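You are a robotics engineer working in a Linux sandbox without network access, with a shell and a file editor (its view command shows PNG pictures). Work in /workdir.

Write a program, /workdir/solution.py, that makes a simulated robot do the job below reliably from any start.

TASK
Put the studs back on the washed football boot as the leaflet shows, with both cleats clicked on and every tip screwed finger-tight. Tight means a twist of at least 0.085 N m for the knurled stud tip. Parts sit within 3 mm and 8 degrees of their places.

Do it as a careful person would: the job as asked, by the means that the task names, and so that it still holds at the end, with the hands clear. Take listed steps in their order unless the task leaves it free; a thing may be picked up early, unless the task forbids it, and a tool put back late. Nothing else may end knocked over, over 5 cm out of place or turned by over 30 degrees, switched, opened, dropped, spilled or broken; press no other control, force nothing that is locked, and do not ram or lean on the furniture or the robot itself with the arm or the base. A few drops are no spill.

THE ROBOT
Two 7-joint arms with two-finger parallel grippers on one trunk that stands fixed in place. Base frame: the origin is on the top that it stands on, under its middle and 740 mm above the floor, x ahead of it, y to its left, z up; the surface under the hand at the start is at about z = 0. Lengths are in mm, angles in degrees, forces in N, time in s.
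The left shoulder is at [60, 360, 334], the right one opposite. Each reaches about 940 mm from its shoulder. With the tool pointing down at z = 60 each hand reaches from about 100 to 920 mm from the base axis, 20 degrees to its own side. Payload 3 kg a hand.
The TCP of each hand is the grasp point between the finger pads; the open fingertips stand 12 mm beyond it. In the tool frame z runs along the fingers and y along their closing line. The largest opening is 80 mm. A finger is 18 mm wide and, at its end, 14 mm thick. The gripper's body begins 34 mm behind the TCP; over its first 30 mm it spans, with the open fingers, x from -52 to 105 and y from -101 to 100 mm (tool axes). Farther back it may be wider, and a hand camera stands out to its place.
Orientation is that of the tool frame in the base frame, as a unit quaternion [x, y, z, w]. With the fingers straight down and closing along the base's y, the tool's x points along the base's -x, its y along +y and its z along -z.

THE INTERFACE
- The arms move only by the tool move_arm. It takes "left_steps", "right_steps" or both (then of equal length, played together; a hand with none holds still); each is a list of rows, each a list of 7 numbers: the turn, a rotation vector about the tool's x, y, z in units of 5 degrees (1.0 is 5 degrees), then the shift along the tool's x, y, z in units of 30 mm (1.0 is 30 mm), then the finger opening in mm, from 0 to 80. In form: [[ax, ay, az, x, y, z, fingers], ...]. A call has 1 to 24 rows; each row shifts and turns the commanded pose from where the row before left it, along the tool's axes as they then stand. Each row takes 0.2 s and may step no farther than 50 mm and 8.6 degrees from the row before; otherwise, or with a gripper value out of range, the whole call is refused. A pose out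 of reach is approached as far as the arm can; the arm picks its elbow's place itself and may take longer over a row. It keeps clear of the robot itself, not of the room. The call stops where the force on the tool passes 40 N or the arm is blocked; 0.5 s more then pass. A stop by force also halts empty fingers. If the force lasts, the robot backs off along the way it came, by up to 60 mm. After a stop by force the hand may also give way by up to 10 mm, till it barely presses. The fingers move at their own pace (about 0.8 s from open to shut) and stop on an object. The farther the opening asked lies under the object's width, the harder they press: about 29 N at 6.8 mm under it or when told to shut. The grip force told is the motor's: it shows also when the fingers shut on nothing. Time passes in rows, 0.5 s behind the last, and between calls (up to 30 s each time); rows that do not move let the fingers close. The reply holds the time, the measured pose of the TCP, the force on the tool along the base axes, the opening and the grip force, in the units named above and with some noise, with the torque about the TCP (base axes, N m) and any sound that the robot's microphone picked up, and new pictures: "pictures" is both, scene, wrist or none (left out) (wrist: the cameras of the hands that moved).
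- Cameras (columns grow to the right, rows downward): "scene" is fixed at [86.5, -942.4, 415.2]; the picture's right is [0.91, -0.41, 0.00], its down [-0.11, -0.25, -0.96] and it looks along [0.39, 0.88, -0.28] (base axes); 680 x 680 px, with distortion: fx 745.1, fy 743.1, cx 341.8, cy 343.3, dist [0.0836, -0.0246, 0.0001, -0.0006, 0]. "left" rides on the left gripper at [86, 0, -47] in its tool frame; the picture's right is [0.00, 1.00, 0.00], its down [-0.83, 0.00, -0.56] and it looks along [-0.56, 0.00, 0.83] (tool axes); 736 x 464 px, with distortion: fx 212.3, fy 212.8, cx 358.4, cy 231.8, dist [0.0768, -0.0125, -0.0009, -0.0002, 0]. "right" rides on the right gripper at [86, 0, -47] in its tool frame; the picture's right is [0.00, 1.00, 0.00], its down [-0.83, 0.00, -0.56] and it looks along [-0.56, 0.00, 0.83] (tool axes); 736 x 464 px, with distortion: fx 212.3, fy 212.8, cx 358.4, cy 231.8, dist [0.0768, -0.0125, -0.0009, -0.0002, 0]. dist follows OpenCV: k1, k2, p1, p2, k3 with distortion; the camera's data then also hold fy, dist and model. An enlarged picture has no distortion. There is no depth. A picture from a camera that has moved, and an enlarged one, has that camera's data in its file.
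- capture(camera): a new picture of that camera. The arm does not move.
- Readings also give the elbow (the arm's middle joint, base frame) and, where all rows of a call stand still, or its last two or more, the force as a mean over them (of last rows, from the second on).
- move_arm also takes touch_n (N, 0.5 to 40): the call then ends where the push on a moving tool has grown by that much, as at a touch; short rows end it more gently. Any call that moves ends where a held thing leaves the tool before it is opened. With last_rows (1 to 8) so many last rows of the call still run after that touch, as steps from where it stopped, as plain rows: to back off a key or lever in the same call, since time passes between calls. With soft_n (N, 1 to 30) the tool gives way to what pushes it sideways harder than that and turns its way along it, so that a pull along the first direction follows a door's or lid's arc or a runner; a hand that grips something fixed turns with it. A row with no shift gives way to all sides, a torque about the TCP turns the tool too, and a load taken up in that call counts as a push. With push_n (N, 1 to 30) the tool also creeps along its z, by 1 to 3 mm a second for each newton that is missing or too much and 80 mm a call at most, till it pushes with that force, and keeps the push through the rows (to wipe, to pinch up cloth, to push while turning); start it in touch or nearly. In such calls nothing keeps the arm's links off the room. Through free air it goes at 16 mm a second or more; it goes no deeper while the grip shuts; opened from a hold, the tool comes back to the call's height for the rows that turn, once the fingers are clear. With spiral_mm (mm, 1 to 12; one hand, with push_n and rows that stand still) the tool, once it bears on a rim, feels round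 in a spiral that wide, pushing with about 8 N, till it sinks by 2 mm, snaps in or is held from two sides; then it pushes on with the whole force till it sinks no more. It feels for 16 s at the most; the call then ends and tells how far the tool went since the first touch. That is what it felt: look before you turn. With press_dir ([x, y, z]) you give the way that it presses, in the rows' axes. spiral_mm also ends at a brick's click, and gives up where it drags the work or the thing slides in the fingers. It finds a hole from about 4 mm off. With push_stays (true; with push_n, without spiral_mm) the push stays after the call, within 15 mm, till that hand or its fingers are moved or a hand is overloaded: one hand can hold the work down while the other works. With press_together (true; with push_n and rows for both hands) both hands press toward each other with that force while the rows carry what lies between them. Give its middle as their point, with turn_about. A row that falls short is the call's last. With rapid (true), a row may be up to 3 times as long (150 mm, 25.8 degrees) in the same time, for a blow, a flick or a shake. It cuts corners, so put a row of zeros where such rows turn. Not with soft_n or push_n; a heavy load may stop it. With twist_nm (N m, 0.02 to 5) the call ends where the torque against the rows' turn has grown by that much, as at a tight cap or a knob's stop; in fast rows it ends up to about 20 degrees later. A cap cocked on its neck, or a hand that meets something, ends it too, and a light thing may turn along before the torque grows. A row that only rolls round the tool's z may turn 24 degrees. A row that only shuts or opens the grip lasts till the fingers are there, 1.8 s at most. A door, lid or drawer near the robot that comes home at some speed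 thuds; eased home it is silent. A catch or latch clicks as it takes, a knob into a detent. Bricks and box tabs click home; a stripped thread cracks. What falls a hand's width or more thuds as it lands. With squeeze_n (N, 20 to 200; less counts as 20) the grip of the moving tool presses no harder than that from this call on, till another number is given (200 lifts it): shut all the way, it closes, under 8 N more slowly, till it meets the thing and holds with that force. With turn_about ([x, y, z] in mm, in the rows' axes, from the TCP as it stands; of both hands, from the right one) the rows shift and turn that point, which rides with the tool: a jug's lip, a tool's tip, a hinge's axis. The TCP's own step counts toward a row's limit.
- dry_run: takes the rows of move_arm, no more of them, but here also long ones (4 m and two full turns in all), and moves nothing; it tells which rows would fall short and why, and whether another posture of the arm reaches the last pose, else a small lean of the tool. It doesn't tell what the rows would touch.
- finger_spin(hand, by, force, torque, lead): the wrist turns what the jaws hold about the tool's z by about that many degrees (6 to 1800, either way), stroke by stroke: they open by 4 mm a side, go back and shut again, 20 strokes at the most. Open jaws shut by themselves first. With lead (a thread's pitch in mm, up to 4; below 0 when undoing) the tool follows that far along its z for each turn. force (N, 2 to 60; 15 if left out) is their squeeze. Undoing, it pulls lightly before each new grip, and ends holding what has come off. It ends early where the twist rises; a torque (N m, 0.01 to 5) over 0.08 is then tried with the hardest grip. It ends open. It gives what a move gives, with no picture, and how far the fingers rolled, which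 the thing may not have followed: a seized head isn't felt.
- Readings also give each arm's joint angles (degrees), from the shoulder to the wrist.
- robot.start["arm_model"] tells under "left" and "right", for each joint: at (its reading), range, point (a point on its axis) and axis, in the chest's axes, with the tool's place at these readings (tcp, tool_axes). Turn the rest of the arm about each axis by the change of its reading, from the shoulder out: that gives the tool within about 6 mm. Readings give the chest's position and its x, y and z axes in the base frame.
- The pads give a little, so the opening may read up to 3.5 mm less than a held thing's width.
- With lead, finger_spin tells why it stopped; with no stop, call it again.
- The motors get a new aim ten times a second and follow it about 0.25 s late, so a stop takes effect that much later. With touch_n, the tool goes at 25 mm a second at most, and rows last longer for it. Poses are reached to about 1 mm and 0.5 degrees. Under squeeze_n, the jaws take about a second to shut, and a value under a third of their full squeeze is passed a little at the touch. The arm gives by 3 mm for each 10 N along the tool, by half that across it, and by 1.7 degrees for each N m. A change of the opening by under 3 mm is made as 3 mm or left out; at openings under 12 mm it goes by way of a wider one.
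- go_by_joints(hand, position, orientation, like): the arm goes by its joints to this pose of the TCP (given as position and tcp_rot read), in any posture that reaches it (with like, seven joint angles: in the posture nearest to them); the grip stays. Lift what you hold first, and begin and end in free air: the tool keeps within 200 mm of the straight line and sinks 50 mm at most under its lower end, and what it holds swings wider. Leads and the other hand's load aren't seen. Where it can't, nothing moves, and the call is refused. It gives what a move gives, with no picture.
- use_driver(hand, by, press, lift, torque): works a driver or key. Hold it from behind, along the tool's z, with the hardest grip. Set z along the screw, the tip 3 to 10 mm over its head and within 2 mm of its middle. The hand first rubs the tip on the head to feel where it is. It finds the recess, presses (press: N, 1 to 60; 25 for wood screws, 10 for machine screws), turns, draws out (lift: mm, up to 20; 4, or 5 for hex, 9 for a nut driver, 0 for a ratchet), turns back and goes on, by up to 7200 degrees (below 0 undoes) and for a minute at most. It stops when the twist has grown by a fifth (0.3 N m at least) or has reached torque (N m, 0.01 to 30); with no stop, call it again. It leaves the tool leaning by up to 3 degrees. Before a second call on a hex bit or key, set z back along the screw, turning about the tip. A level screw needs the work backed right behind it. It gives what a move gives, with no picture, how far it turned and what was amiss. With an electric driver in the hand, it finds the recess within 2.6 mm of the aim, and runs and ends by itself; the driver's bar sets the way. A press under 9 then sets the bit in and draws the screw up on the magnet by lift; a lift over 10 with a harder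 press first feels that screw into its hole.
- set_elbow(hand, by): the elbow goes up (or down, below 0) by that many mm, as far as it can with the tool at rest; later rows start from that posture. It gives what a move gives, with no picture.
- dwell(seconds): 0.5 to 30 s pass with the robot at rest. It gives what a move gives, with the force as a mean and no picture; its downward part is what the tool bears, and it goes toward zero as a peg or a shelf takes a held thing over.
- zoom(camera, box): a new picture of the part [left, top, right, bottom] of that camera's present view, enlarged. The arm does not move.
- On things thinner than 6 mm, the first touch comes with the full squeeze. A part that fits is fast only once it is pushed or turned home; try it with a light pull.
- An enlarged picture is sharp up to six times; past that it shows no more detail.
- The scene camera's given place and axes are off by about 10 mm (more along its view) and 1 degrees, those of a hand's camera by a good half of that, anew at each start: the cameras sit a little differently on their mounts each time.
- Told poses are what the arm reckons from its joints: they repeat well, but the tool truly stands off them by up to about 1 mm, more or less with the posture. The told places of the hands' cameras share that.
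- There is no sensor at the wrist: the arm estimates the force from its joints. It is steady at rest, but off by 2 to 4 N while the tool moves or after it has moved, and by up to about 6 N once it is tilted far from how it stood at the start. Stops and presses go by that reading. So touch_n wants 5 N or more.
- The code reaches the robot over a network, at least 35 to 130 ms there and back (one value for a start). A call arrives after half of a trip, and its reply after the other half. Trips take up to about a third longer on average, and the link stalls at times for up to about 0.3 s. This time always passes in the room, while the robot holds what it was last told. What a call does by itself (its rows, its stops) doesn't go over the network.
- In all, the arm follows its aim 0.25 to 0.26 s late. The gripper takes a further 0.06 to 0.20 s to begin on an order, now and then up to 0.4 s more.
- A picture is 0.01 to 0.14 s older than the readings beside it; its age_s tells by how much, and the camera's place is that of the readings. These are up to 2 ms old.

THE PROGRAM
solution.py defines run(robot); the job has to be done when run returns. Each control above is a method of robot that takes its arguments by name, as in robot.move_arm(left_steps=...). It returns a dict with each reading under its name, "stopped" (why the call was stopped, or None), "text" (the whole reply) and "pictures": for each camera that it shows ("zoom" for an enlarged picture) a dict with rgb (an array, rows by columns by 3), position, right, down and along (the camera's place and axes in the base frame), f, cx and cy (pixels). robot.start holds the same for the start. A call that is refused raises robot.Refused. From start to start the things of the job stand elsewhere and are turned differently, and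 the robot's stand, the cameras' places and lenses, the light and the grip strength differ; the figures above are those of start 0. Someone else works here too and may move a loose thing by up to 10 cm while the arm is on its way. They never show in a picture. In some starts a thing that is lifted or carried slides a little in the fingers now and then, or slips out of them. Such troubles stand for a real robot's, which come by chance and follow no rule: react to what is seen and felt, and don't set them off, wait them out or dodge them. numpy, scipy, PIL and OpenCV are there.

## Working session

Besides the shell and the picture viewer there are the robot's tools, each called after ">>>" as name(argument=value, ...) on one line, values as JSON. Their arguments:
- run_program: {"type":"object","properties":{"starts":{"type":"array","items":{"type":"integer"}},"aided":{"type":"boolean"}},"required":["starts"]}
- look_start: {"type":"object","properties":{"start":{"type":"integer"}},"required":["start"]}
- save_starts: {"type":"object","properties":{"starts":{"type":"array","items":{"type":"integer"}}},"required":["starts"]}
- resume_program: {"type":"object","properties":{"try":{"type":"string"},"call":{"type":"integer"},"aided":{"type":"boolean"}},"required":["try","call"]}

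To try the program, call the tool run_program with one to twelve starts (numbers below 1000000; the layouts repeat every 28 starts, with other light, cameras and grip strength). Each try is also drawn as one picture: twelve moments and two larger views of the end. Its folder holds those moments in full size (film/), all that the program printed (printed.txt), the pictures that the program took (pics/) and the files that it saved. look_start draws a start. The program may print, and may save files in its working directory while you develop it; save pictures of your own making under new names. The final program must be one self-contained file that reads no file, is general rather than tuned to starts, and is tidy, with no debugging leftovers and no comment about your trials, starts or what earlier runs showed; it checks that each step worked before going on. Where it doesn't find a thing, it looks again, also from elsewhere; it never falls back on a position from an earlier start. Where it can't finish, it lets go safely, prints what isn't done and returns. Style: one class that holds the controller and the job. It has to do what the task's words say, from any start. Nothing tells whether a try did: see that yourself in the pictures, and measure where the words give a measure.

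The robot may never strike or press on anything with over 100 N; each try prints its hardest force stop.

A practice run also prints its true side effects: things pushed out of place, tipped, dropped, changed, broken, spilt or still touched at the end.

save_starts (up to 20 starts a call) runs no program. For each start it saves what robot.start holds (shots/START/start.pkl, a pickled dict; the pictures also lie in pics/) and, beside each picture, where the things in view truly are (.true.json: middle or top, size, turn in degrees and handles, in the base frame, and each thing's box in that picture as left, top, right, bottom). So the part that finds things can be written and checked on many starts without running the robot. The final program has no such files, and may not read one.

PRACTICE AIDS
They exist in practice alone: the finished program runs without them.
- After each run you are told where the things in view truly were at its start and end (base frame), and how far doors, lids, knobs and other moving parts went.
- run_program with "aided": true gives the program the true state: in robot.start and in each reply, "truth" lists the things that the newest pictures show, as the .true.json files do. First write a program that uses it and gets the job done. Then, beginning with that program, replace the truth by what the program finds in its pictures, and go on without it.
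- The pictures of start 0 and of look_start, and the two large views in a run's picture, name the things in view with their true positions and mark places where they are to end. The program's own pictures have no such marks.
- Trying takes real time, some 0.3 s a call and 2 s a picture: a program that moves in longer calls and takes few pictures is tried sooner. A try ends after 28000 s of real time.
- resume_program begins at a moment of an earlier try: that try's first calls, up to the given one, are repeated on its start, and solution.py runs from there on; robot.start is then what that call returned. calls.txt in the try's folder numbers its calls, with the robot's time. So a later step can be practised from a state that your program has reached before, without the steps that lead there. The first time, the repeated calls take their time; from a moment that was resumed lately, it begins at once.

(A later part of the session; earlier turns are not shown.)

```bash
cd /workdir && sed -n 420,790p job.py
```

```text
        for margin, rounds in ((25, 80), (14, 200), (8, 400)):
            trees = [[ends[0]]], [[ends[1]]]
            for step in range(rounds):
                side = step % 2
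                joints = trees[side][max(dice.integers(len(trees[side]), size=2))][-1]
                if step < 5:
                    aim = self.shifted(hand, ends[side], [0, 80, 80, 200, 200][step] * UP, np.eye(3)) if step else ends[0]
                elif dice.uniform() < 0.6:
                    spin = Rotation.from_rotvec(dice.normal(0, 8, 3), degrees=True).as_matrix()
                    aim = self.shifted(hand, joints, dice.normal([10, 0, 50], 30), spin)
                else:
                    aim = joints + dice.normal(0, dice.choice([6, 15, 30]), 7) + dice.uniform(0, 0.6) * (PARKED - joints)
                here = grown(trees[side], np.clip(aim, *(self.limits[hand] + [10, -10]).T))
                there = grown(trees[1 - side], here[-1])
                if (here[-1] == there[-1]).all():
                    nodes = (here[:-1] + there[::-1])[::1 - 2 * side]
                    chain = [0]
                    while chain[-1] < len(nodes) - 1:
                        chain.append(next((far for far in range(len(nodes) - 1, chain[-1] + 1, -1)
                                           if farthest(nodes[chain[-1]], nodes[far]) is nodes[far]), chain[-1] + 1))
                    return [nodes[k] for k in chain[1:]]
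        raise Trouble(f"there is no free way for the {hand} arm")

    def shifted(self, hand, joints, shift, spin):
        """The nearest posture in which the tool is shifted and turned so, or else the same posture."""
        _, _, tcp, axes = self.links(hand, joints)
        options = self.postures(hand, tcp[0] + shift, spin @ axes[6][0], margin=8)
        return options[np.linalg.norm(options - joints, axis=1).argmin()] if len(options) else joints

    def travel(self, hand, goal):
        """Takes the arm to a posture, in legs short enough to keep to the planned line."""
        start = self.joints(hand)
        for node in self.route(hand, goal):
            legs = int(np.ceil((abs(node - start) / [50, 50, 50, 50, 70, 70, 110]).max()))
            for joints in np.linspace(start, node, legs + 1)[1:]:
                _, _, tcp, axes = self.links(hand, np.linspace(self.joints(hand), joints, 25)[1:])
                try:
                    self.call("go_by_joints", hand=hand, position=tcp[-1].tolist(), like=joints.tolist(),
                              orientation=Rotation.from_matrix(axes[6][-1]).as_quat().tolist())
                except self.robot.Refused:
                    self.sweep(hand, zip(tcp, axes[6]))
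                if self.state["stopped"] or np.linalg.norm(self.pose(hand)[0] - tcp[-1]) > 10:
                    raise Trouble(f"the {hand} arm was held up on its way")
            start = node

    def sweep(self, hand, poses, **options):
        """Moves the tool through the poses, from where it is measured to be."""
        here, now = self.pose(hand)
        rows = []
        for place, axes in poses:
            spin = Rotation.from_matrix(now.T @ axes).as_rotvec(degrees=True)
            rows.append([*spin / 5, *now.T @ (place - here) / 30, self.opening[hand]])
            here, now = place, axes
        if self.call("move_arm", **{f"{hand}_steps": np.array(rows).tolist()}, **options)["stopped"] and not options:
            raise Trouble(f"the {hand} hand met something")

    def glide(self, hand, place, axes=None, step=30.0, **options):
        """Moves the tool in a straight line."""
        here, now = self.pose(hand)
        spin = Rotation.from_matrix(now.T @ (now if axes is None else axes)).as_rotvec(degrees=True)
        count = int(np.clip(np.ceil(max(np.linalg.norm(place - here) / step, np.linalg.norm(spin) / 6)), 1, 24))
        self.sweep(hand, [(here + share * (place - here), now @ Rotation.from_rotvec(share * spin, degrees=True).as_matrix())
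                          for share in np.arange(1, count + 1) / count], **options)

    def fingers(self, hand, opening, **options):
        """Opens or shuts the fingers and tells the opening that they reach."""
        self.opening[hand] = float(opening)
        self.call("move_arm", **{f"{hand}_steps": [[0.0] * 6 + [float(opening)]] * 2}, **options)
        return self.state[f"{hand}_width"]

    def best_posture(self, hand, place, axes, clearance=15.0):
        """The easiest posture for a pose that keeps its distance, with its strain, or None."""
        options = self.postures(hand, place, axes)
        if len(options):
            options = options[np.argsort(self.strain(hand, options))][::max(1, len(options) // 40)]
            gaps = self.arm_clearance(hand, options, self.parked(self.other(hand), place))
            costs = np.where(gaps > clearance, self.strain(hand, options) + np.clip(1 - gaps / 50, 0, 1), np.inf)
            if np.isfinite(costs.min()):
                return options[costs.argmin()], costs.min()
        return None

    def parked(self, hand, work):
        """The posture of an idle arm: it leans back, and turns its narrow side to work that is near its base."""
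        x, y = (work - self.shoulder[hand])[:2]
        heading = np.clip(MIRROR[hand][0] * np.degrees(np.arctan2(y, x)), -35, 90) if np.hypot(x, y) < 330 else 0
        return np.r_[heading, PARKED[1:6], np.clip(self.joints(hand)[6], -120, 60)]

    def park(self, hand, work):
        """Takes an arm out of the way of the other arm's work at a place."""
        if abs(self.joints(hand) - self.parked(hand, work))[:6].max() > 6:
            self.travel(hand, self.parked(hand, work))

    # ------------------------------------------------------------------ cameras

    def lens_in_tool(self, hand):
        """A hand camera's data, with its told place and axes in the tool frame."""
        picture = self.state["pictures"][hand]
        place, axes = self.pose(hand)
        return {**picture, "hand": hand, "position": (picture["position"] - place) @ axes,
                **{key: picture[key] @ axes for key in ("right", "down", "along")}}

    def lens_at(self, hand, place, axes):
        """A hand camera's data for a pose of the tool."""
        lens = self.lens[hand]
        return {**lens, "position": place + axes @ lens["position"],
                **{key: axes @ lens[key] for key in ("right", "down", "along")}}

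    def viewpoint(self, picture, mount=None):
        """Where a picture was truly taken from: its told place and axes, corrected by the mount's error."""
        mount = self.mount[picture["hand"]] if mount is None else mount
        axes = np.array([picture["right"], picture["down"], picture["along"]]).T
        return picture["position"] + axes @ mount[:3], axes @ Rotation.from_rotvec(mount[3:], degrees=True).as_matrix()

    def project(self, picture, points, mount=None):
        """Pixels of points; those behind the camera or far outside its view come out far off the picture."""
        place, axes = self.viewpoint(picture, mount)
        seen = (points - place) @ axes
        flat = seen[..., :2] / np.maximum(seen[..., 2:], 1e-3)
        if "dist" in picture:
            k1, k2, p1, p2 = picture["dist"][:4]
            square = np.minimum((flat ** 2).sum(-1, keepdims=True), 4.5)
            flat = flat * (1 + k1 * square + k2 * square ** 2 + 2 * np.clip(flat, -2, 2) @ [[p2], [p1]]) + square * [p2, p1]
        return np.clip(flat * [picture["f"], picture.get("fy", picture["f"])] + [picture["cx"], picture["cy"]], -9e3, 9e3)

    @staticmethod
    def within(picture, pixels, border=0):
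        return ((pixels >= border) & (pixels <= np.subtract(picture["rgb"].shape[1::-1], 1 + border))).all(-1)

    def photograph(self, hand, box=None):
        """A picture of a hand's camera, or of a box in its view, without the camera's colour cast."""
        reply = self.robot.capture(camera=hand) if box is None else self.robot.zoom(camera=hand, box=box)
        picture, = reply["pictures"].values()
        return {**picture, "rgb": picture["rgb"] / self.tint[hand], "hand": hand, "opening": self.opening[hand],
                "arms": {h: self.joints(h) for h in HANDS}}

    def zoom(self, hand, points, margin):
        """An enlarged picture that shows the points with a margin around them."""
        lens = self.lens_at(hand, *self.pose(hand))
        corners = np.reshape(points, (-1, 1, 3)) + margin * np.vstack([np.eye(3), -np.eye(3)])
        pixels = self.project(lens, corners.reshape(-1, 3))
        full = np.array(lens["rgb"].shape[1::-1], float)
        size = full * np.clip((np.ptp(pixels, axis=0) / full).max(), 1 / 6, 1)
        corner = np.clip((pixels.min(0) + pixels.max(0) - size) / 2, 0, full - size)
        return self.photograph(hand, np.r_[corner, corner + size].astype(int).tolist())

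    def in_sight(self, picture, points):
        """Which points lie in the picture and are hidden neither by the room nor by the arms."""
        shown = self.within(picture, self.project(picture, points), 16)
        ends = points[shown]
        sight = self.viewpoint(picture)[0] - ends
        rays = ends[:, None] + sight[:, None] * np.linspace(0, 0.9, 45)[:, None] ** 1.5
        lens = self.lens[picture["hand"]]
        in_tool = -sight @ self.viewpoint(picture)[1] @ [lens["right"], lens["down"], lens["along"]]
        gaps = [self.room_distance(rays).min(1), self.stud_distance(rays).min(1),
                *(self.base_distance(h, rays).min(1) for h in HANDS),
                np.where(abs(in_tool[:, 1]) < -in_tool[:, 0] * (picture["opening"] / 2 + 26) / 77,
                         in_tool[:, 2] + 0.85 * in_tool[:, 0], 1)]
        for hand, joints in picture["arms"].items():
            balls, radii = (self.arm_balls if hand == picture["hand"] else self.all_balls)(hand, joints)
            offsets = balls - ends[:, None]
            shares = np.clip(np.einsum("nki,ni->nk", offsets, sight) / (sight ** 2).sum(1, keepdims=True), 0, 0.9)
            gaps.append((np.linalg.norm(offsets - shares[..., None] * sight[:, None], axis=-1) - radii).min(1))
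        shown[shown] = np.minimum.reduce(gaps) > 0
        return shown

    def sight_map(self, picture, grid):
        """Which points of a fine grid are in sight."""
        coarse = self.in_sight(picture, grid[3::6, 3::6]).astype(np.uint8)
        return cv2.resize(coarse, grid.shape[1::-1], interpolation=cv2.INTER_NEAREST) > 0

    @staticmethod
    def level_grid(middle, half, pitch):
        """A level grid of points about a middle; its rows run along y and its columns along x."""
        xs, ys = (np.arange(-round(h / pitch), round(h / pitch) + 1) * pitch for h in np.broadcast_to(half, 2))
        return np.stack([*np.meshgrid(xs, ys), np.zeros((len(ys), len(xs)))], axis=-1) + middle

    def sample(self, picture, grid, image=None):
        """The picture's colours, or the values of an image made from it, at a grid of points."""
        image = (picture["rgb"] if image is None else image).astype(np.float32)
        pixels = self.project(picture, grid).astype(np.float32)
        return cv2.remap(image, pixels, None, cv2.INTER_LINEAR, borderMode=cv2.BORDER_REPLICATE)

    def vantage(self, hand, target, distances, yaws, tilts, raised=0.0):
        """The easiest posture, or None, in which the target shows so many degrees over the picture's middle."""
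        lens, found = self.lens[hand], []
        sight = self.turn(1, raised) @ lens["along"]
        for distance, yaw, tilt in itertools.product(distances, yaws, tilts):
            axes = self.attitude(yaw, tilt)
            posture = self.best_posture(hand, target - axes @ (lens["position"] + distance * sight), axes)
            if posture and self.free_air(hand, posture[0])[0] > 15:
                found.append(posture)
        return min(found, key=lambda posture: posture[1])[0] if found else None

    def look_down(self, hand, target, heights):
        """Brings a hand's camera about straight over the target, and tells whether it could."""
        self.park(self.other(hand), target)
        posture = self.vantage(hand, target, heights, (0, 180, -25, 25, 155, 205), (14, 22), raised=15)
        if posture is not None:
            self.travel(hand, posture)
            self.call("dwell", seconds=0.5)
        return posture is not None

    # ------------------------------------------------------------------ the boot and the leaflet

    @staticmethod
    def greenness(rgb):
        red, green, blue = np.moveaxis(rgb.astype(np.float32), -1, 0)
        return (green - np.maximum(red, blue)) / (green + 12)

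    @staticmethod
    def likeness(image, pattern):
        """Normalised correlation with an image of values from 0 to 1. A faint weave makes blank areas score 0."""
        weave = 0.02 * (np.indices(image.shape).sum(0) % 2)
        return cv2.matchTemplate(np.float32(image + weave), np.float32(pattern), cv2.TM_CCOEFF_NORMED)

    def spot_boot(self, picture):
        """The boot's (x, y, yaw) from the green patch of its sole and the brass on it, or None."""
        def brass(pose):
            windows = [self.sample(picture, self.level_grid(bush, 8, 1.0)) for bush in self.placed(BUSHES, pose)]
            return sum((window[..., 0] / (window[..., 1] + 1)).max() for window in windows)

        grid = self.level_grid([400, 0, SOLE], (400, 700), 2.0)
        green = (self.greenness(self.sample(picture, grid)) > 0.12).astype(np.uint8)
        count, labels = cv2.connectedComponents(cv2.morphologyEx(green, cv2.MORPH_OPEN, np.ones((3, 3))))
        for points in (grid[labels == label][:, :2] for label in range(1, count)):
            (x, y), size, turned = cv2.minAreaRect(points.astype(np.float32))
            if 230 < max(size) < 280 and 75 < min(size) < 112 and 4 * len(points) > 0.6 * size[0] * size[1]:
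                yaw = (turned + 90 * (size[0] < size[1])) % 180 - 90
                return np.array(max((x, y, yaw), (x, y, yaw + 180), key=brass))
        return None

    def spot_leaflet(self, picture):
        """The leaflet's (x, y, yaw) from the pattern of its green drawings, or None."""
        green = np.clip((self.greenness(picture["rgb"]) - 0.03) / 0.09, 0, 1)
        slant = np.array([[0, 1, 0], [np.cos(LEAFLET_LEAN), 0, np.sin(LEAFLET_LEAN)], [0, 0, 0]])
        pose, quality = np.array([490.0, -100, 0]), 0.0
        for pitch, ahead, aside, swing in ((8, 200, 480, 24), (3, 15, 24, 4)):
            face = self.level_grid([0, 120, 0], (216, 120), pitch)[..., None, :2]
            pattern = np.linalg.norm((face - DRAWINGS[:, :2]) / DRAWINGS[:, 2:], axis=-1).min(-1) < 1
            strip = self.level_grid([0, 120, 0], (216 + aside, 120), pitch) @ slant
            found = []
            for shift in itertools.product(range(-ahead, ahead + 1, pitch), [0], np.arange(-swing, swing + 1, pitch / 3)):
                seen = self.sample(picture, self.placed(strip, pose + shift), green)
                match = self.likeness(seen, pattern)[0]
                foot = self.placed(np.array([0, pitch * match.argmax() - aside, 0]), pose + shift)
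                found.append((match.max(), *foot[:2], pose[2] + shift[2]))
            quality, *pose = max(found)
            pose = np.array(pose)
        return pose if quality > 0.48 else None

    def get_bearings(self, hand):
        """Finds the camera's colour cast, the boot and the leaflet from high above; then calibrates the camera."""
        for x, y in ((310, -40), (380, -180), (330, 140), (250, -100)):
            if not self.look_down(hand, np.array([x, y, 0.0]), (480, 520)):
                continue
            picture = self.photograph(hand)
            table = self.level_grid([280, 0, 5], (180, 450), 8)
            grey = np.median(self.sample(picture, table)[self.in_sight(picture, table)], axis=0)
            self.tint[hand] *= grey / grey.mean()
            picture["rgb"] /= grey / grey.mean()
            boot = self.spot_boot(picture)
            if self.leaflet is None:
                self.leaflet = self.spot_leaflet(picture)
            if boot is not None and self.leaflet is not None:
                self.boot = boot
                self.calibrate(hand)
                self.boot = self.sole[hand][:3].copy()
                leaflet = self.spot_leaflet(picture)
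                self.leaflet = self.leaflet if leaflet is None else leaflet
                return
        raise Trouble(f"the {hand} camera does not find the boot and the leaflet")

    def bush_ring(self, picture, near, reach, collared=False):
        """Where a bush's brass ring shows in the level plane through near, with the match's quality.

        Inside a collar the ring's outer edge takes on the collar's colour, so there its hole is matched.
        """
        pitch = 0.15
        red, green, _ = np.moveaxis(self.sample(picture, self.level_grid(near, reach + 6.9, pitch)), -1, 0)
        brass = np.clip(((red - green) / (red + green + 10) - 0.01) / 0.08, 0, 1)
        radius = np.linalg.norm(self.level_grid([0, 0, 0], 6.9, pitch), axis=-1)
        if collared:
            ring, hole = np.interp(radius, [2.3, 2.8, 3.5, 4.2], [0, 1, 1, 0]), np.interp(radius, [2.1, 2.6], [1, 0])
            match = cv2.matchTemplate(brass, np.float32(ring / ring.sum() - hole / hole.sum()), cv2.TM_CCORR)
        else:
            match = self.likeness(brass, np.interp(radius, [2.8, 3.1, 4.8, 5.1], [0, 1, 1, 0]))
        row, column = np.add(np.unravel_index(match[1:-1, 1:-1].argmax(), np.subtract(match.shape, 2)), 1)
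        peak = [index + 0.5 * (a - c) / min(a - 2 * b + c, -1e-6) for index, (a, b, c) in
                ((column, match[row, column - 1:column + 2]), (row, match[row - 1:row + 2, column]))]
        return near + np.r_[(np.array(peak) - (len(match) - 1) / 2) * pitch, 0], match[row, column]

    def on_sole(self, hand, points, sole=None):
        """Points of the boot's frame as this arm reckons them."""
        sole = self.sole[hand] if sole is None else sole
        return self.placed(points, sole) + sole[3] * UP

    def calibrate(self, hand):
        """Looks at the bushes from several sides to find both the sole's pose and the camera's mount."""
        self.sole[hand] = np.r_[self.boot, 0.0]
        middle = self.on_sole(hand, BUSHES.mean(0))
        heading = np.degrees(np.arctan2(*(middle - self.shoulder[hand])[1::-1]))
        sightings, views = [], 0
        for distance, swing, tilt in ((0, 0, 0), (150, -70, 25), (150, 0, 0), (150, 80, 35), (330, 160, 20), (150, 160, 5),
                                      (150, 110, -10), (150, 30, 40)):
            if distance:
                yaws = heading + MIRROR[hand][0] * (swing + np.array([-15, 0, 15]))
                posture = self.vantage(hand, middle, distance + np.array([0, 30, 65]), yaws, (tilt - 8, tilt, tilt + 8))
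                if posture is None:
                    continue
                self.travel(hand, posture)
                self.call("dwell", seconds=0.5)
            before = len(sightings)
            for group in (BUSHES[:2], BUSHES[2:]):
                picture = self.zoom(hand, self.on_sole(hand, group), 20)
                for bush in group:
                    ring, quality = self.bush_ring(picture, self.on_sole(hand, bush), 14 if views < 4 else 5)
                    if quality > 0.55:
                        sightings.append((picture, bush, self.project(picture, ring), views))
            if len(sightings) >= before + 3:
                views += 1
                error = self.adjust(hand, sightings)
                if views >= 5 and error < 0.2:
                    return
            else:
                del sightings[before:]
        if views < 4 or error > 0.4:
            del self.sole[hand]
            raise Trouble(f"the {hand} camera does not make out the bushes")

    def adjust(self, hand, sightings):
        """Fits the mount and the sole's pose to sighted bushes and tells the usual miss in mm."""
        views = sightings[-1][3] + 1

        def misses(values):
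            mount, sole, wobble = values[:6], values[6:10], values[10:].reshape(views, 3)
            seen = [(self.project(picture, self.on_sole(hand, bush, sole) + wobble[view], mount) - pixel) * 170 / picture["f"]
                    for picture, bush, pixel, view in sightings]
            return np.r_[np.ravel(seen) / 0.07, wobble.ravel() / 0.25, mount / [8, 8, 8, 1, 1, 1], sole[3] / 0.8]

        fit = least_squares(misses, np.r_[self.mount[hand], self.sole[hand], np.zeros(3 * views)], loss="soft_l1", f_scale=2)
        self.mount[hand], self.sole[hand] = fit.x[:6], fit.x[6:10]
        return 0.07 * np.median(abs(fit.fun[:2 * len(sightings)]))

    # ------------------------------------------------------------------ outlines of the turned parts

    def outline(self, picture, part, jaws=None):
        """Points (from its middle) and tangents of the edges that a part shows; jaws may hide some of them."""
        profile, middle, axis = SHAPES[part["kind"]]["profile"], part["at"], part["axis"]
        eye = self.viewpoint(picture)[0] - middle
        toward = self.unit(eye - (eye @ axis) * axis + 1e-6 * np.cross(axis, [0.6, 0.8, 0]))
        frame = np.array([toward, np.cross(axis, toward), axis])
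        eye = frame @ eye
        points, tangents = [], []
        for radius, level in profile[profile[:, 0] > 0]:
            angles = np.linspace(0, 2 * np.pi, int(7 * radius), endpoint=False)
            points.append(np.c_[radius * np.cos(angles), radius * np.sin(angles), np.full(len(angles), level)])
            tangents.append(np.c_[-np.sin(angles), np.cos(angles), 0 * angles])
        for (r0, h0), (r1, h1) in zip(profile, profile[1:]):
            cosine = (r0 + (r1 - r0) * (eye[2] - h0) / (h1 - h0)) / max(eye[0], 1e-6) if h1 > h0 else 2
            for sine in np.sqrt(1 - cosine ** 2) * np.array([1, -1]) if abs(cosine) < 1 else ():
                ends = np.array([[r0 * cosine, r0 * sine, h0], [r1 * cosine, r1 * sine, h1]])
                points.append(np.linspace(*ends, int((h1 - h0) / 0.9) + 2)[1:-1])
                tangents.append(np.tile(self.unit(ends[1] - ends[0]), (len(points[-1]), 1)))
        points, tangents = np.vstack(points), np.vstack(tangents)
        sight = points[:, None] + self.unit(eye - points)[:, None] * np.arange(0.4, 20, 0.5)[:, None]
        cells = np.clip(np.stack([sight[..., 2] + 10, np.hypot(sight[..., 0], sight[..., 1])]) * 20, 0, 399).astype(int)
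        section = cv2.fillPoly(np.zeros((400, 400), np.uint8), [np.round((profile + [0, 10]) * 20).astype(np.int32)], 1)
        hidden = cv2.erode(section, np.ones((5, 5)))[cells[0], cells[1]].any(1)
        if jaws is not None:
            place, axes, opening = jaws
            x, y, z = np.moveaxis((sight @ frame + middle - place) @ axes, -1, 0)
```

```bash
cd /workdir && sed -n 790,1170p job.py
```

```text
            x, y, z = np.moveaxis((sight @ frame + middle - place) @ axes, -1, 0)
            hidden |= ((abs(x) < 10) & (z < FINGERTIP + 0.7) & (abs(abs(y) - opening / 2 - 7) < 7.9)).any(1)
        return points[~hidden] @ frame, tangents[~hidden] @ frame

    def edges_in(self, picture, points, tangents):
        """Pixels and normals of edge points."""
        pixels, ahead = self.project(picture, np.array([points, points + 0.1 * tangents]))
        return pixels, self.unit(ahead - pixels)[:, ::-1] * [1, -1]

    def scale_at(self, picture, point):
        """Pixels to the millimetre at a point."""
        place, axes = self.viewpoint(picture)
        return picture["f"] / max((point - place) @ axes[:, 2], 1.0)

    def cut_out(self, picture, point, radius, scale):
        """The part of an enlarged picture around a point, at no more than so many pixels to the millimetre."""
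        factor = min(1.0, scale / self.scale_at(picture, point))
        rgb = cv2.resize(picture["rgb"], None, fx=factor, fy=factor, interpolation=cv2.INTER_AREA)
        half = int(1.3 * radius * factor * self.scale_at(picture, point)) + 1
        left, top = np.round(factor * self.project(picture, point)) - half
        rgb = cv2.warpAffine(rgb, np.array([[1, 0, -left], [0, 1, -top]]), (2 * half, 2 * half), borderMode=cv2.BORDER_REPLICATE)
        return {**picture, "rgb": rgb, "f": picture["f"] * factor,
                "cx": (picture["cx"] + 0.5) * factor - 0.5 - left, "cy": (picture["cy"] + 0.5) * factor - 0.5 - top}

    @staticmethod
    def slopes(rgb, blur):
        """Colour gradients across and down a picture, as shares of the brightness."""
        smooth = np.log(cv2.GaussianBlur(rgb.astype(np.float32), (0, 0), blur) + 20)
        return [cv2.Sobel(smooth, cv2.CV_32F, dx, 1 - dx) * blur / 8 for dx in (1, 0)]

    @staticmethod
    def edge_strength(across, down, normals):
        """From 0 to 1, how well gradients bear out edges with these normals."""
        with_normal = np.linalg.norm(across * normals[..., :1] + down * normals[..., 1:], axis=-1)
        with_edge = np.linalg.norm(across * normals[..., 1:] - down * normals[..., :1], axis=-1)
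        clear = np.maximum(with_normal - with_edge, 0)
        return clear / (clear + 0.04)

    def search(self, picture, guesses, reach, jaws=None, plane=np.eye(3)[:2]):
        """Each guess moved, within reach in a plane, to where its outline fits best; the best comes first."""
        shifts = self.level_grid([0, 0, 0], reach, 0.35).reshape(-1, 3)[:, :2]
        shifts = shifts[np.linalg.norm(shifts, axis=1) <= reach] @ plane
        picture = self.cut_out(picture, guesses[0]["at"], reach + 16, 3.5)
        across, down = self.slopes(picture["rgb"], 1.1)
        maps = [self.edge_strength(across, down, np.array([np.cos(a), np.sin(a)])) for a in np.arange(12) * np.pi / 12]
        border = 20
        maps = np.pad(np.array(maps, np.float32), [(0, 0), (border, border), (border, border)])
        moved = self.project(picture, guesses[0]["at"] + shifts) - self.project(picture, guesses[0]["at"])
        span = int(abs(moved).max()) + 2
        columns, rows = np.round(moved).astype(int).T + span
        found = []
        for guess in guesses:
            points, tangents = self.outline(picture, guess, jaws)
            pixels, normals = self.edges_in(picture, points + guess["at"], tangents)
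            total = np.zeros((2 * span + 1, 2 * span + 1), np.float32)
            bins = np.round(np.arctan2(normals[:, 1], normals[:, 0]) * 12 / np.pi).astype(int) % 12
            for (column, row), facing in zip(np.round(pixels).astype(int) + border - span, bins):
                window = maps[facing, max(row, 0):row + len(total), max(column, 0):column + len(total)]
                if window.shape == total.shape:
                    total += window
            score = total[rows, columns] / max(len(pixels), 20)
            found.append({**guess, "at": guess["at"] + shifts[score.argmax()], "fit": score.max()})
        return sorted(found, key=lambda part: -part["fit"])

    def refine(self, picture, part, play, hinge=None, jaws=None):
        """The part's pose fitted finely; play holds its likely shifts as rows, and it may turn about the hinge."""
        freedoms = 3 + (hinge is not None)
        values, sizes = np.zeros(freedoms), np.linalg.norm(play, axis=1)

        def posed(values):
            spin = Rotation.from_rotvec(np.zeros(3) if hinge is None else hinge * values[3] * 8, degrees=True)
            return part["at"] + values[:3] @ self.unit(play), spin.as_matrix()

        def fit(values):
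            middle, spin = posed(values)
            pixels, normals = self.edges_in(picture, middle + points @ spin.T, tangents @ spin.T)
            across, down = (cv2.remap(slope, pixels[None].astype(np.float32), None, cv2.INTER_LINEAR)[0] for slope in slopes)
            return self.edge_strength(across, down, normals).mean()

        for blur in (0.3, 0.15):
            middle, spin = posed(values)
            points, tangents = np.array(self.outline(picture, {**part, "at": middle, "axis": spin @ part["axis"]}, jaws)) @ spin
            if len(points) < 10:
                return {**part, "fit": 0.0}
            slopes = self.slopes(picture["rgb"], max(0.9, blur * self.scale_at(picture, middle)))
            simplex = np.vstack([values, values + 1.5 * blur * np.eye(freedoms)])
            values = minimize(lambda v: 0.01 * ((v[:3] / sizes) ** 2).sum() - fit(v), values, method="Nelder-Mead",
                              options={"initial_simplex": simplex, "xatol": 0.02, "fatol": 1e-3}).x
        middle, spin = posed(values)
        return {**part, "at": middle, "axis": spin @ part["axis"], "fit": fit(values)}

    # ------------------------------------------------------------------ the survey of the table

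    def table_grid(self, level, pitch):
        return self.level_grid([self.boot[0] / 2 + 210, self.boot[1], level], (self.boot[0] / 2 + 190, 590), pitch)

    @staticmethod
    def hues(rgb):
        """Masks of the blue, the orange, the wooden and the colourless pixels."""
        red, green, blue = np.moveaxis(np.log(rgb + 6), -1, 0)
        return {"cleat": blue - red > 0.55, "orange": red - green > 0.5,
                "wood": (red - blue > 0.3) & (red - green > 0.06), "grey": abs(red - blue) < 0.25}

    def tiles(self, spot):
        """Enlarged pictures of the table around a spot, by whichever hand can look down on it."""
        for hand in sorted(self.sole, key=lambda h: abs(np.linalg.norm((spot - self.shoulder[h])[:2]) - 480)):
            if self.look_down(hand, spot, (400, 440)):
                return [self.photograph(hand, [left, top, left + 250, top + 157]) for top in (24, 165) for left in (121, 355)]
        return []

    def find_boards(self, pictures):
        """Notes the poses of the boards that the pictures show in full."""
        grid = self.table_grid(0, 1.0)
        sights = [self.sight_map(picture, grid + 15 * UP) for picture in pictures]
        for name, (length, width, height, _) in BOARDS.items():
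            votes = sum(shown & self.hues(self.sample(picture, grid))["wood"] & self.hues(self.sample(picture, grid + height * UP))["wood"]
                        for picture, shown in zip(pictures, sights))
            wood = cv2.morphologyEx((votes > 0.5 * sum(sights)).astype(np.uint8), cv2.MORPH_OPEN, np.ones((5, 5)))
            for contour in cv2.findContours(wood, cv2.RETR_EXTERNAL, cv2.CHAIN_APPROX_NONE)[0]:
                middle, size, turned = cv2.minAreaRect(contour)
                if abs(max(size) - length) < 12 and abs(min(size) - width) < 12:
                    self.boards[name] = np.r_[grid[0, 0, :2] + middle, turned + 90 * (size[0] < size[1])]

    def ground(self, point):
        """The level that a part at this place stands on."""
        for pose, size in self.slabs():
            if (abs(self.local(point, pose)[:2]) < np.divide(size[:2], 2)).all():
                return size[3]
        return 0.0

    def round_spots(self, picture):
        """Places where the picture has edges all around, as a small part has, each with its roundness."""
        pitch = 0.8
        grid = self.table_grid(12, pitch)
        shown = self.sight_map(picture, grid)
        if not shown.any():
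            return []
        left, top, width, height = cv2.boundingRect(shown.astype(np.uint8))
        grid, shown = (whole[max(top - 15, 0):top + height + 15, max(left - 15, 0):left + width + 15] for whole in (grid, shown))
        across, down = self.slopes(self.sample(picture, grid), 1.5)
        sides = []
        for normal in np.exp(2j * np.pi * np.arange(12) / 12):
            spoke = np.zeros((27, 27), np.uint8)
            for step in np.arange(4.5, 10, 0.4) * normal / pitch:
                spoke[13 + round(step.imag), 13 + round(step.real)] = 1
            strength = self.edge_strength(across, down, np.array([normal.real, normal.imag]))
            sides.append(cv2.dilate(strength, spoke, borderValue=0))
        roundness = cv2.GaussianBlur(np.sort(sides, axis=0)[1:7].mean(0), (0, 0), 2)
        peaks = shown & (roundness > 0.47) & (roundness == cv2.dilate(roundness, np.ones((21, 21))))
        return zip(grid[peaks], roundness[peaks])

    def stances(self, kind, spot, step):
        """The ways in which a part can rest at a spot, the upright one first."""
        axes = [self.turn(2, heading) @ self.turn(1, tilt) @ UP for tilt in SHAPES[kind]["tilts"]
                for heading in (range(0, 360, step) if tilt % 180 else [0])]
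        return [self.resting(kind, spot, axis) for axis in axes]

    def resting(self, kind, spot, axis):
        """A part with this axis that rests on the ground at a spot."""
        part = {"kind": kind, "at": np.r_[spot[:2], 0.0], "axis": axis}
        return {**part, "at": part["at"] + (self.ground(spot) - self.underside(part)) * UP}

    @staticmethod
    def underside(part):
        """The height of a part's lowest point."""
        radius, level = SHAPES[part["kind"]]["profile"].T
        upright = part["axis"][2]
        return part["at"][2] + (level * upright - radius * np.sqrt(max(1 - upright ** 2, 0))).min()

    @staticmethod
    def tilt_of(part):
        return int(round(np.degrees(np.arccos(np.clip(part["axis"][2], -1, 1)))))

    def kinds_at(self, picture, spot):
        """The kinds of part that the colours around a spot allow."""
        shares = {name: mask.mean() for name, mask in self.hues(self.sample(picture, self.level_grid(spot, 8, 0.6))).items()}
        return [kind for kind in ("cleat", "orange") if shares[kind] > 0.15] or ["tip", "white"] * int(shares["grey"] > 0.2)

    def parts_in(self, picture):
        """The parts that a picture from high above shows. It can't tell how they rest, so they count as upright."""
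        eye = self.viewpoint(picture)[0]
        found = []
        for spot, roundness in self.round_spots(picture):
            on_bolt = np.linalg.norm(self.placed(BOLTS, self.boot) - spot, axis=1).min() < 13
            spot = spot + (eye - spot) * (self.ground(spot) + 7 - spot[2]) / (eye[2] - spot[2])
            guesses = [part for kind in self.kinds_at(picture, spot) for part in self.stances(kind, spot, 45)]
            if guesses and not on_bolt:
                best = max(self.search(picture, guesses, 10), key=lambda part: part["fit"] - self.tilt_of(part) % 180 / 900
                           * (part["kind"] != "tip"))
                if best["fit"] > 0.4:
                    found.append({**self.resting(best["kind"], best["at"], UP), "merit": best["fit"] + roundness})
        return found

    def survey(self, spots):
        """Looks down at the table around the spots and brings the lists of boards and parts up to date."""
        pictures = [picture for spot in spots for picture in self.tiles(np.r_[spot[:2], 0])]
        self.find_boards(pictures)
        around = 15 * np.array([[1, 1, 0], [1, -1, 0], [-1, 1, 0], [-1, -1, 0]])
        unseen = [part for part in self.loose if not any(self.in_sight(p, part["at"] + around).all() for p in pictures)]
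        found = sorted(unseen + [part for picture in pictures for part in self.parts_in(picture)], key=lambda p: -p["merit"])
        self.loose = []
        for part in found:
            others = self.loose + self.blanks * int(part["merit"] < 1.35)
            if all(np.linalg.norm((part["at"] - other["at"])[:2]) > 15 for other in others):
                self.loose.append(part)

    def examine(self, hand, part):
        """Looks closely at a listed part and lists it anew. Tells what it is and how it rests, or None if it is gone."""
        picture = self.zoom(hand, part["at"], 24)
        self.loose = [known for known in self.loose if known is not part]
        guesses = [guess for kind in self.kinds_at(picture, part["at"]) for guess in self.stances(kind, part["at"], 12)]
        if not guesses:
            return None
        ranked = self.search(picture, guesses, 12)
        likeliest = {(guess["kind"], self.tilt_of(guess)): guess for guess in ranked[::-1]}
        picture = self.cut_out(picture, part["at"], 24, 8)
        best = max((self.refine(picture, guess, np.diag([3, 3, 0.1]), UP if self.tilt_of(guess) % 180 else None)
                    for guess in ranked[1:6] + list(likeliest.values())), key=lambda fitted: fitted["fit"])
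        if best["fit"] < 0.36:
            return None
        self.loose.append({**self.resting(best["kind"], best["at"], best["axis"]), "merit": 2.0})
        return self.loose[-1]

    # ------------------------------------------------------------------ ways in and out

    def leeway(self, places, axes, opening, spare):
        """The hand's least distances, at each place, to the tall things and to the table and the low things."""
        points = self.hand_points(opening) @ axes.T + places[:, None]
        tall = np.minimum.reduce([self.room_distance(points), self.stud_distance(points), self.base_room(points)]).min(1)
        low = np.full(points.shape[:2], 30.0)
        low[points[..., 2] < 50] = self.low_distance(points[points[..., 2] < 50], spare)
        return tall, np.minimum(low.min(1), points[:, :len(self.shell), 2].min(1) - 2)

    @staticmethod
    def crampedness(tall, low):
        return 10 * np.exp(-tall.min() / 4) + 4 * np.exp(-low.min() / 2.5)

    def way_out(self, place, axes, veer=0):
        """Places that lead a little up from a pose, and then back along the tool or veering off that line."""
        return np.vstack([place, place + 8 * UP + np.outer(range(0, 170, 14), self.unit(veer - axes[:, 2]))])

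    def way_in(self, place, axes, opening, spare, veer=0):
        """The way between free air and a pose near the table, with its cost, or None.

        The shapes of the tall things are drawn with some spare, which the way may use up.
        """
        places = self.way_out(place, axes, veer)
        for count in (1, len(places)):
            tall, low = self.leeway(places[:count], axes, opening, spare)
            if tall[:5].min() < -4 or low[:5].min() < 0:
                return None
        free = np.logical_and.accumulate((tall >= min(*tall[:5], 6)) & (low >= min(*low[:5], 3)))
        return {"places": places[free], "axes": axes, "opening": opening, "veer": veer,
                "room": np.minimum(tall, low + 8)[free], "cost": self.crampedness(tall[free], low[free])}

    def reach(self, hand, way):
        """The plan for an arm to come in along a way from the roomiest place on it that it can follow, or None."""
        posture = self.best_posture(hand, way["places"][0], way["axes"], clearance=8)
        if posture is None:
            return None
        chain = self.follow(hand, posture[0], [(place, way["axes"]) for place in way["places"][1:]])
        gaps = self.arm_clearance(hand, chain, self.parked(self.other(hand), way["places"][0]))
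        room = np.minimum(np.minimum(way["room"][:len(chain)], gaps), 28)[np.logical_and.accumulate(gaps > 8)]
        if room[4:].max(initial=0) < 9:
            return None
        door = 4 + (room - 0.5 * np.arange(len(room)))[4:].argmax()
        alike = sum(plan["hand"] == hand and np.linalg.norm(plan["places"][0] - way["places"][0]) < 30
                    and self.angle_between(plan["axes"], way["axes"]) < 30 for plan in self.failed)
        return {**way, "hand": hand, "places": way["places"][:door + 1], "inmost": chain[0], "door": chain[door],
                "cost": way["cost"] + posture[1] + (28 - room[door]) / 20 + 2 * alike}

    def best_plan(self, hand, ways):
        """The cheapest plan along any of the ways, or None."""
        best = None
        for way in sorted(filter(None, ways), key=lambda way: way["cost"]):
            if best and best["cost"] < way["cost"] + 0.3:
                break
            best = min(filter(None, (best, self.reach(hand, way))), key=lambda plan: plan["cost"], default=None)
        return best

    def enter(self, plan):
        """Brings the tool in along a plan, till it is a short way from the end."""
        hand, self.underway = plan["hand"], plan
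        self.park(self.other(hand), plan["places"][0])
        self.travel(hand, plan["door"])
        self.inside[hand] = plan
        self.glide(hand, plan["places"][4], plan["axes"])

    def leave(self, hand):
        """Takes the tool back out into free air."""
        plan = self.inside[hand]
        if plan:
            self.ease(hand)
            place = self.pose(hand)[0]
            if place[2] < plan["places"][1][2]:
                self.glide(hand, place + 9 * UP)
            self.glide(hand, plan["places"][-1])
            self.inside[hand] = None

    def ease(self, hand):
        """Backs off upward till the tool no longer presses."""
        for _ in range(3):
            push = self.state[f"{hand}_ft_force"][2]
            if push > 5:
                self.glide(hand, self.pose(hand)[0] + 0.33 * push * UP)

    def settle(self, hand, place, axes=None):
        """Moves the tool to a pose in free air, and trims what the joints' friction leaves."""
        for _ in range(4):
            self.glide(hand, place, axes)
            if np.linalg.norm((self.pose(hand)[0] - place)[:2]) < 0.35:
                break

    def feel_down(self, hand, level):
        """Lowers the tool to a level or till it touches."""
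        self.glide(hand, np.r_[self.pose(hand)[0][:2], level], step=2, touch_n=6)

    # ------------------------------------------------------------------ gripping and regripping

    def in_tool(self, part, place, axes):
        return {**part, "at": (part["at"] - place) @ axes, "axis": part["axis"] @ axes}

    def in_room(self, held, place, axes):
        return {**held, "at": place + axes @ held["at"], "axis": axes @ held["axis"]}

    @staticmethod
    def lean_of(held):
        """The tilt of the tool at which a held part stands upright."""
        return np.degrees(np.arctan2(held["axis"][0], -held["axis"][2]))

    @staticmethod
    def pad_depth(axes, opening):
        """How far the open fingers' lowest corner lies under the TCP."""
        corners = np.array([[-9, 0, 10], [-7, 0, FINGERTIP], [7, 0, FINGERTIP], [9, 0, 10]])
        return -(corners @ axes[2]).min() + abs(axes[2, 1]) * (opening / 2 + 14)

    def grip_pose(self, part, grip):
        """The tool's pose and opening for a grip on a part's round body, and how far along the pads the body lies.

        A grip is (yaw, tilt, bank, aside, depth); the last two put the body in the pads' grooves or beside them.
        """
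        shape, axes, (aside, depth) = SHAPES[part["kind"]], self.attitude(*grip[:3]), grip[3:]
        opening = shape["width"] + 8
        place = part["at"] + shape["grip"] * part["axis"] - aside * axes[:, 0]
        level = self.underside(part) + (1.2 if depth else shape["fingertips"]) + self.pad_depth(axes, opening)
        depth = max((place[2] - level) / axes[2, 2], depth)
        return place - depth * axes[:, 2], axes, opening, depth

    def grip_way(self, part, grip, veer=0):
        """The way in for a grip, if the hand has room and its camera sees the part on the way, else None."""
        place, axes, opening, depth = self.grip_pose(part, grip)
        way = self.way_in(place, axes, opening, part["at"], veer) if depth < 11.3 else None
        if way is None:
            return None
        sight = np.linspace(part["at"] + 2 * UP, self.lens_at("left", way["places"][4], axes)["position"], 40)[1:]
        if min(self.room_distance(sight).min(), self.low_distance(sight, part["at"]).min()) < 1:
            return None
        return {**way, "part": part, "grip": np.array(grip, float), "held": self.in_tool(part, place, axes)}

    def polished(self, part, grip, rounds, dice):
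        """A grip that is changed in small random steps to be less cramped, with its cost."""
        low, high = np.array([[grip[0] - 15, -38, -20, -6, 8], [grip[0] + 15, 64, 20, 6, 10.5]])
        best = np.inf, grip
        for step in range(rounds):
            grip = np.clip(best[1] + dice.normal(0, [6, 4, 4, 1.5, 0.7]) * dice.uniform() * bool(step), low, high)
            place, axes, opening, depth = self.grip_pose(part, grip)
            tall, beside = self.leeway(self.way_out(place, axes)[[0, 1, 3]], axes, opening, part["at"])
            cost = self.crampedness(tall, beside) * np.exp(max(depth - 11, 0) + max(0.3 - beside.min(), 0) + abs(grip[2]) / 25)
            best = min(best, (cost, grip), key=lambda option: option[0])
        return best

    def grips(self, part, tilts=TILTS):
        """Plans to grip a part: the roomy ones, by how nearly upright they hold it, and then the cramped ones."""
        if self.tilt_of(part) % 180:
            heading = np.degrees(np.arctan2(*part["axis"][1::-1]))
            groups = [[(yaw, tilt, 0, np.clip(-tilt / 6, -2, 2), 9)] for yaw in (heading, heading + 180) for tilt in tilts]
        else:
            groups = [[(yaw, tilt, 0, aside, 9) for yaw in range(0, 360, 8) for aside in (-5.5, 5.5)] for tilt in tilts]
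            groups = [[(yaw, 0, 0, 0, 0) for yaw in range(0, 360, 8)]] * (self.tilt_of(part) == 0) + groups
        groups.sort(key=lambda group: abs(self.lean_of({"axis": part["axis"] @ self.attitude(*group[0][:2])})))
        cramped = []
```

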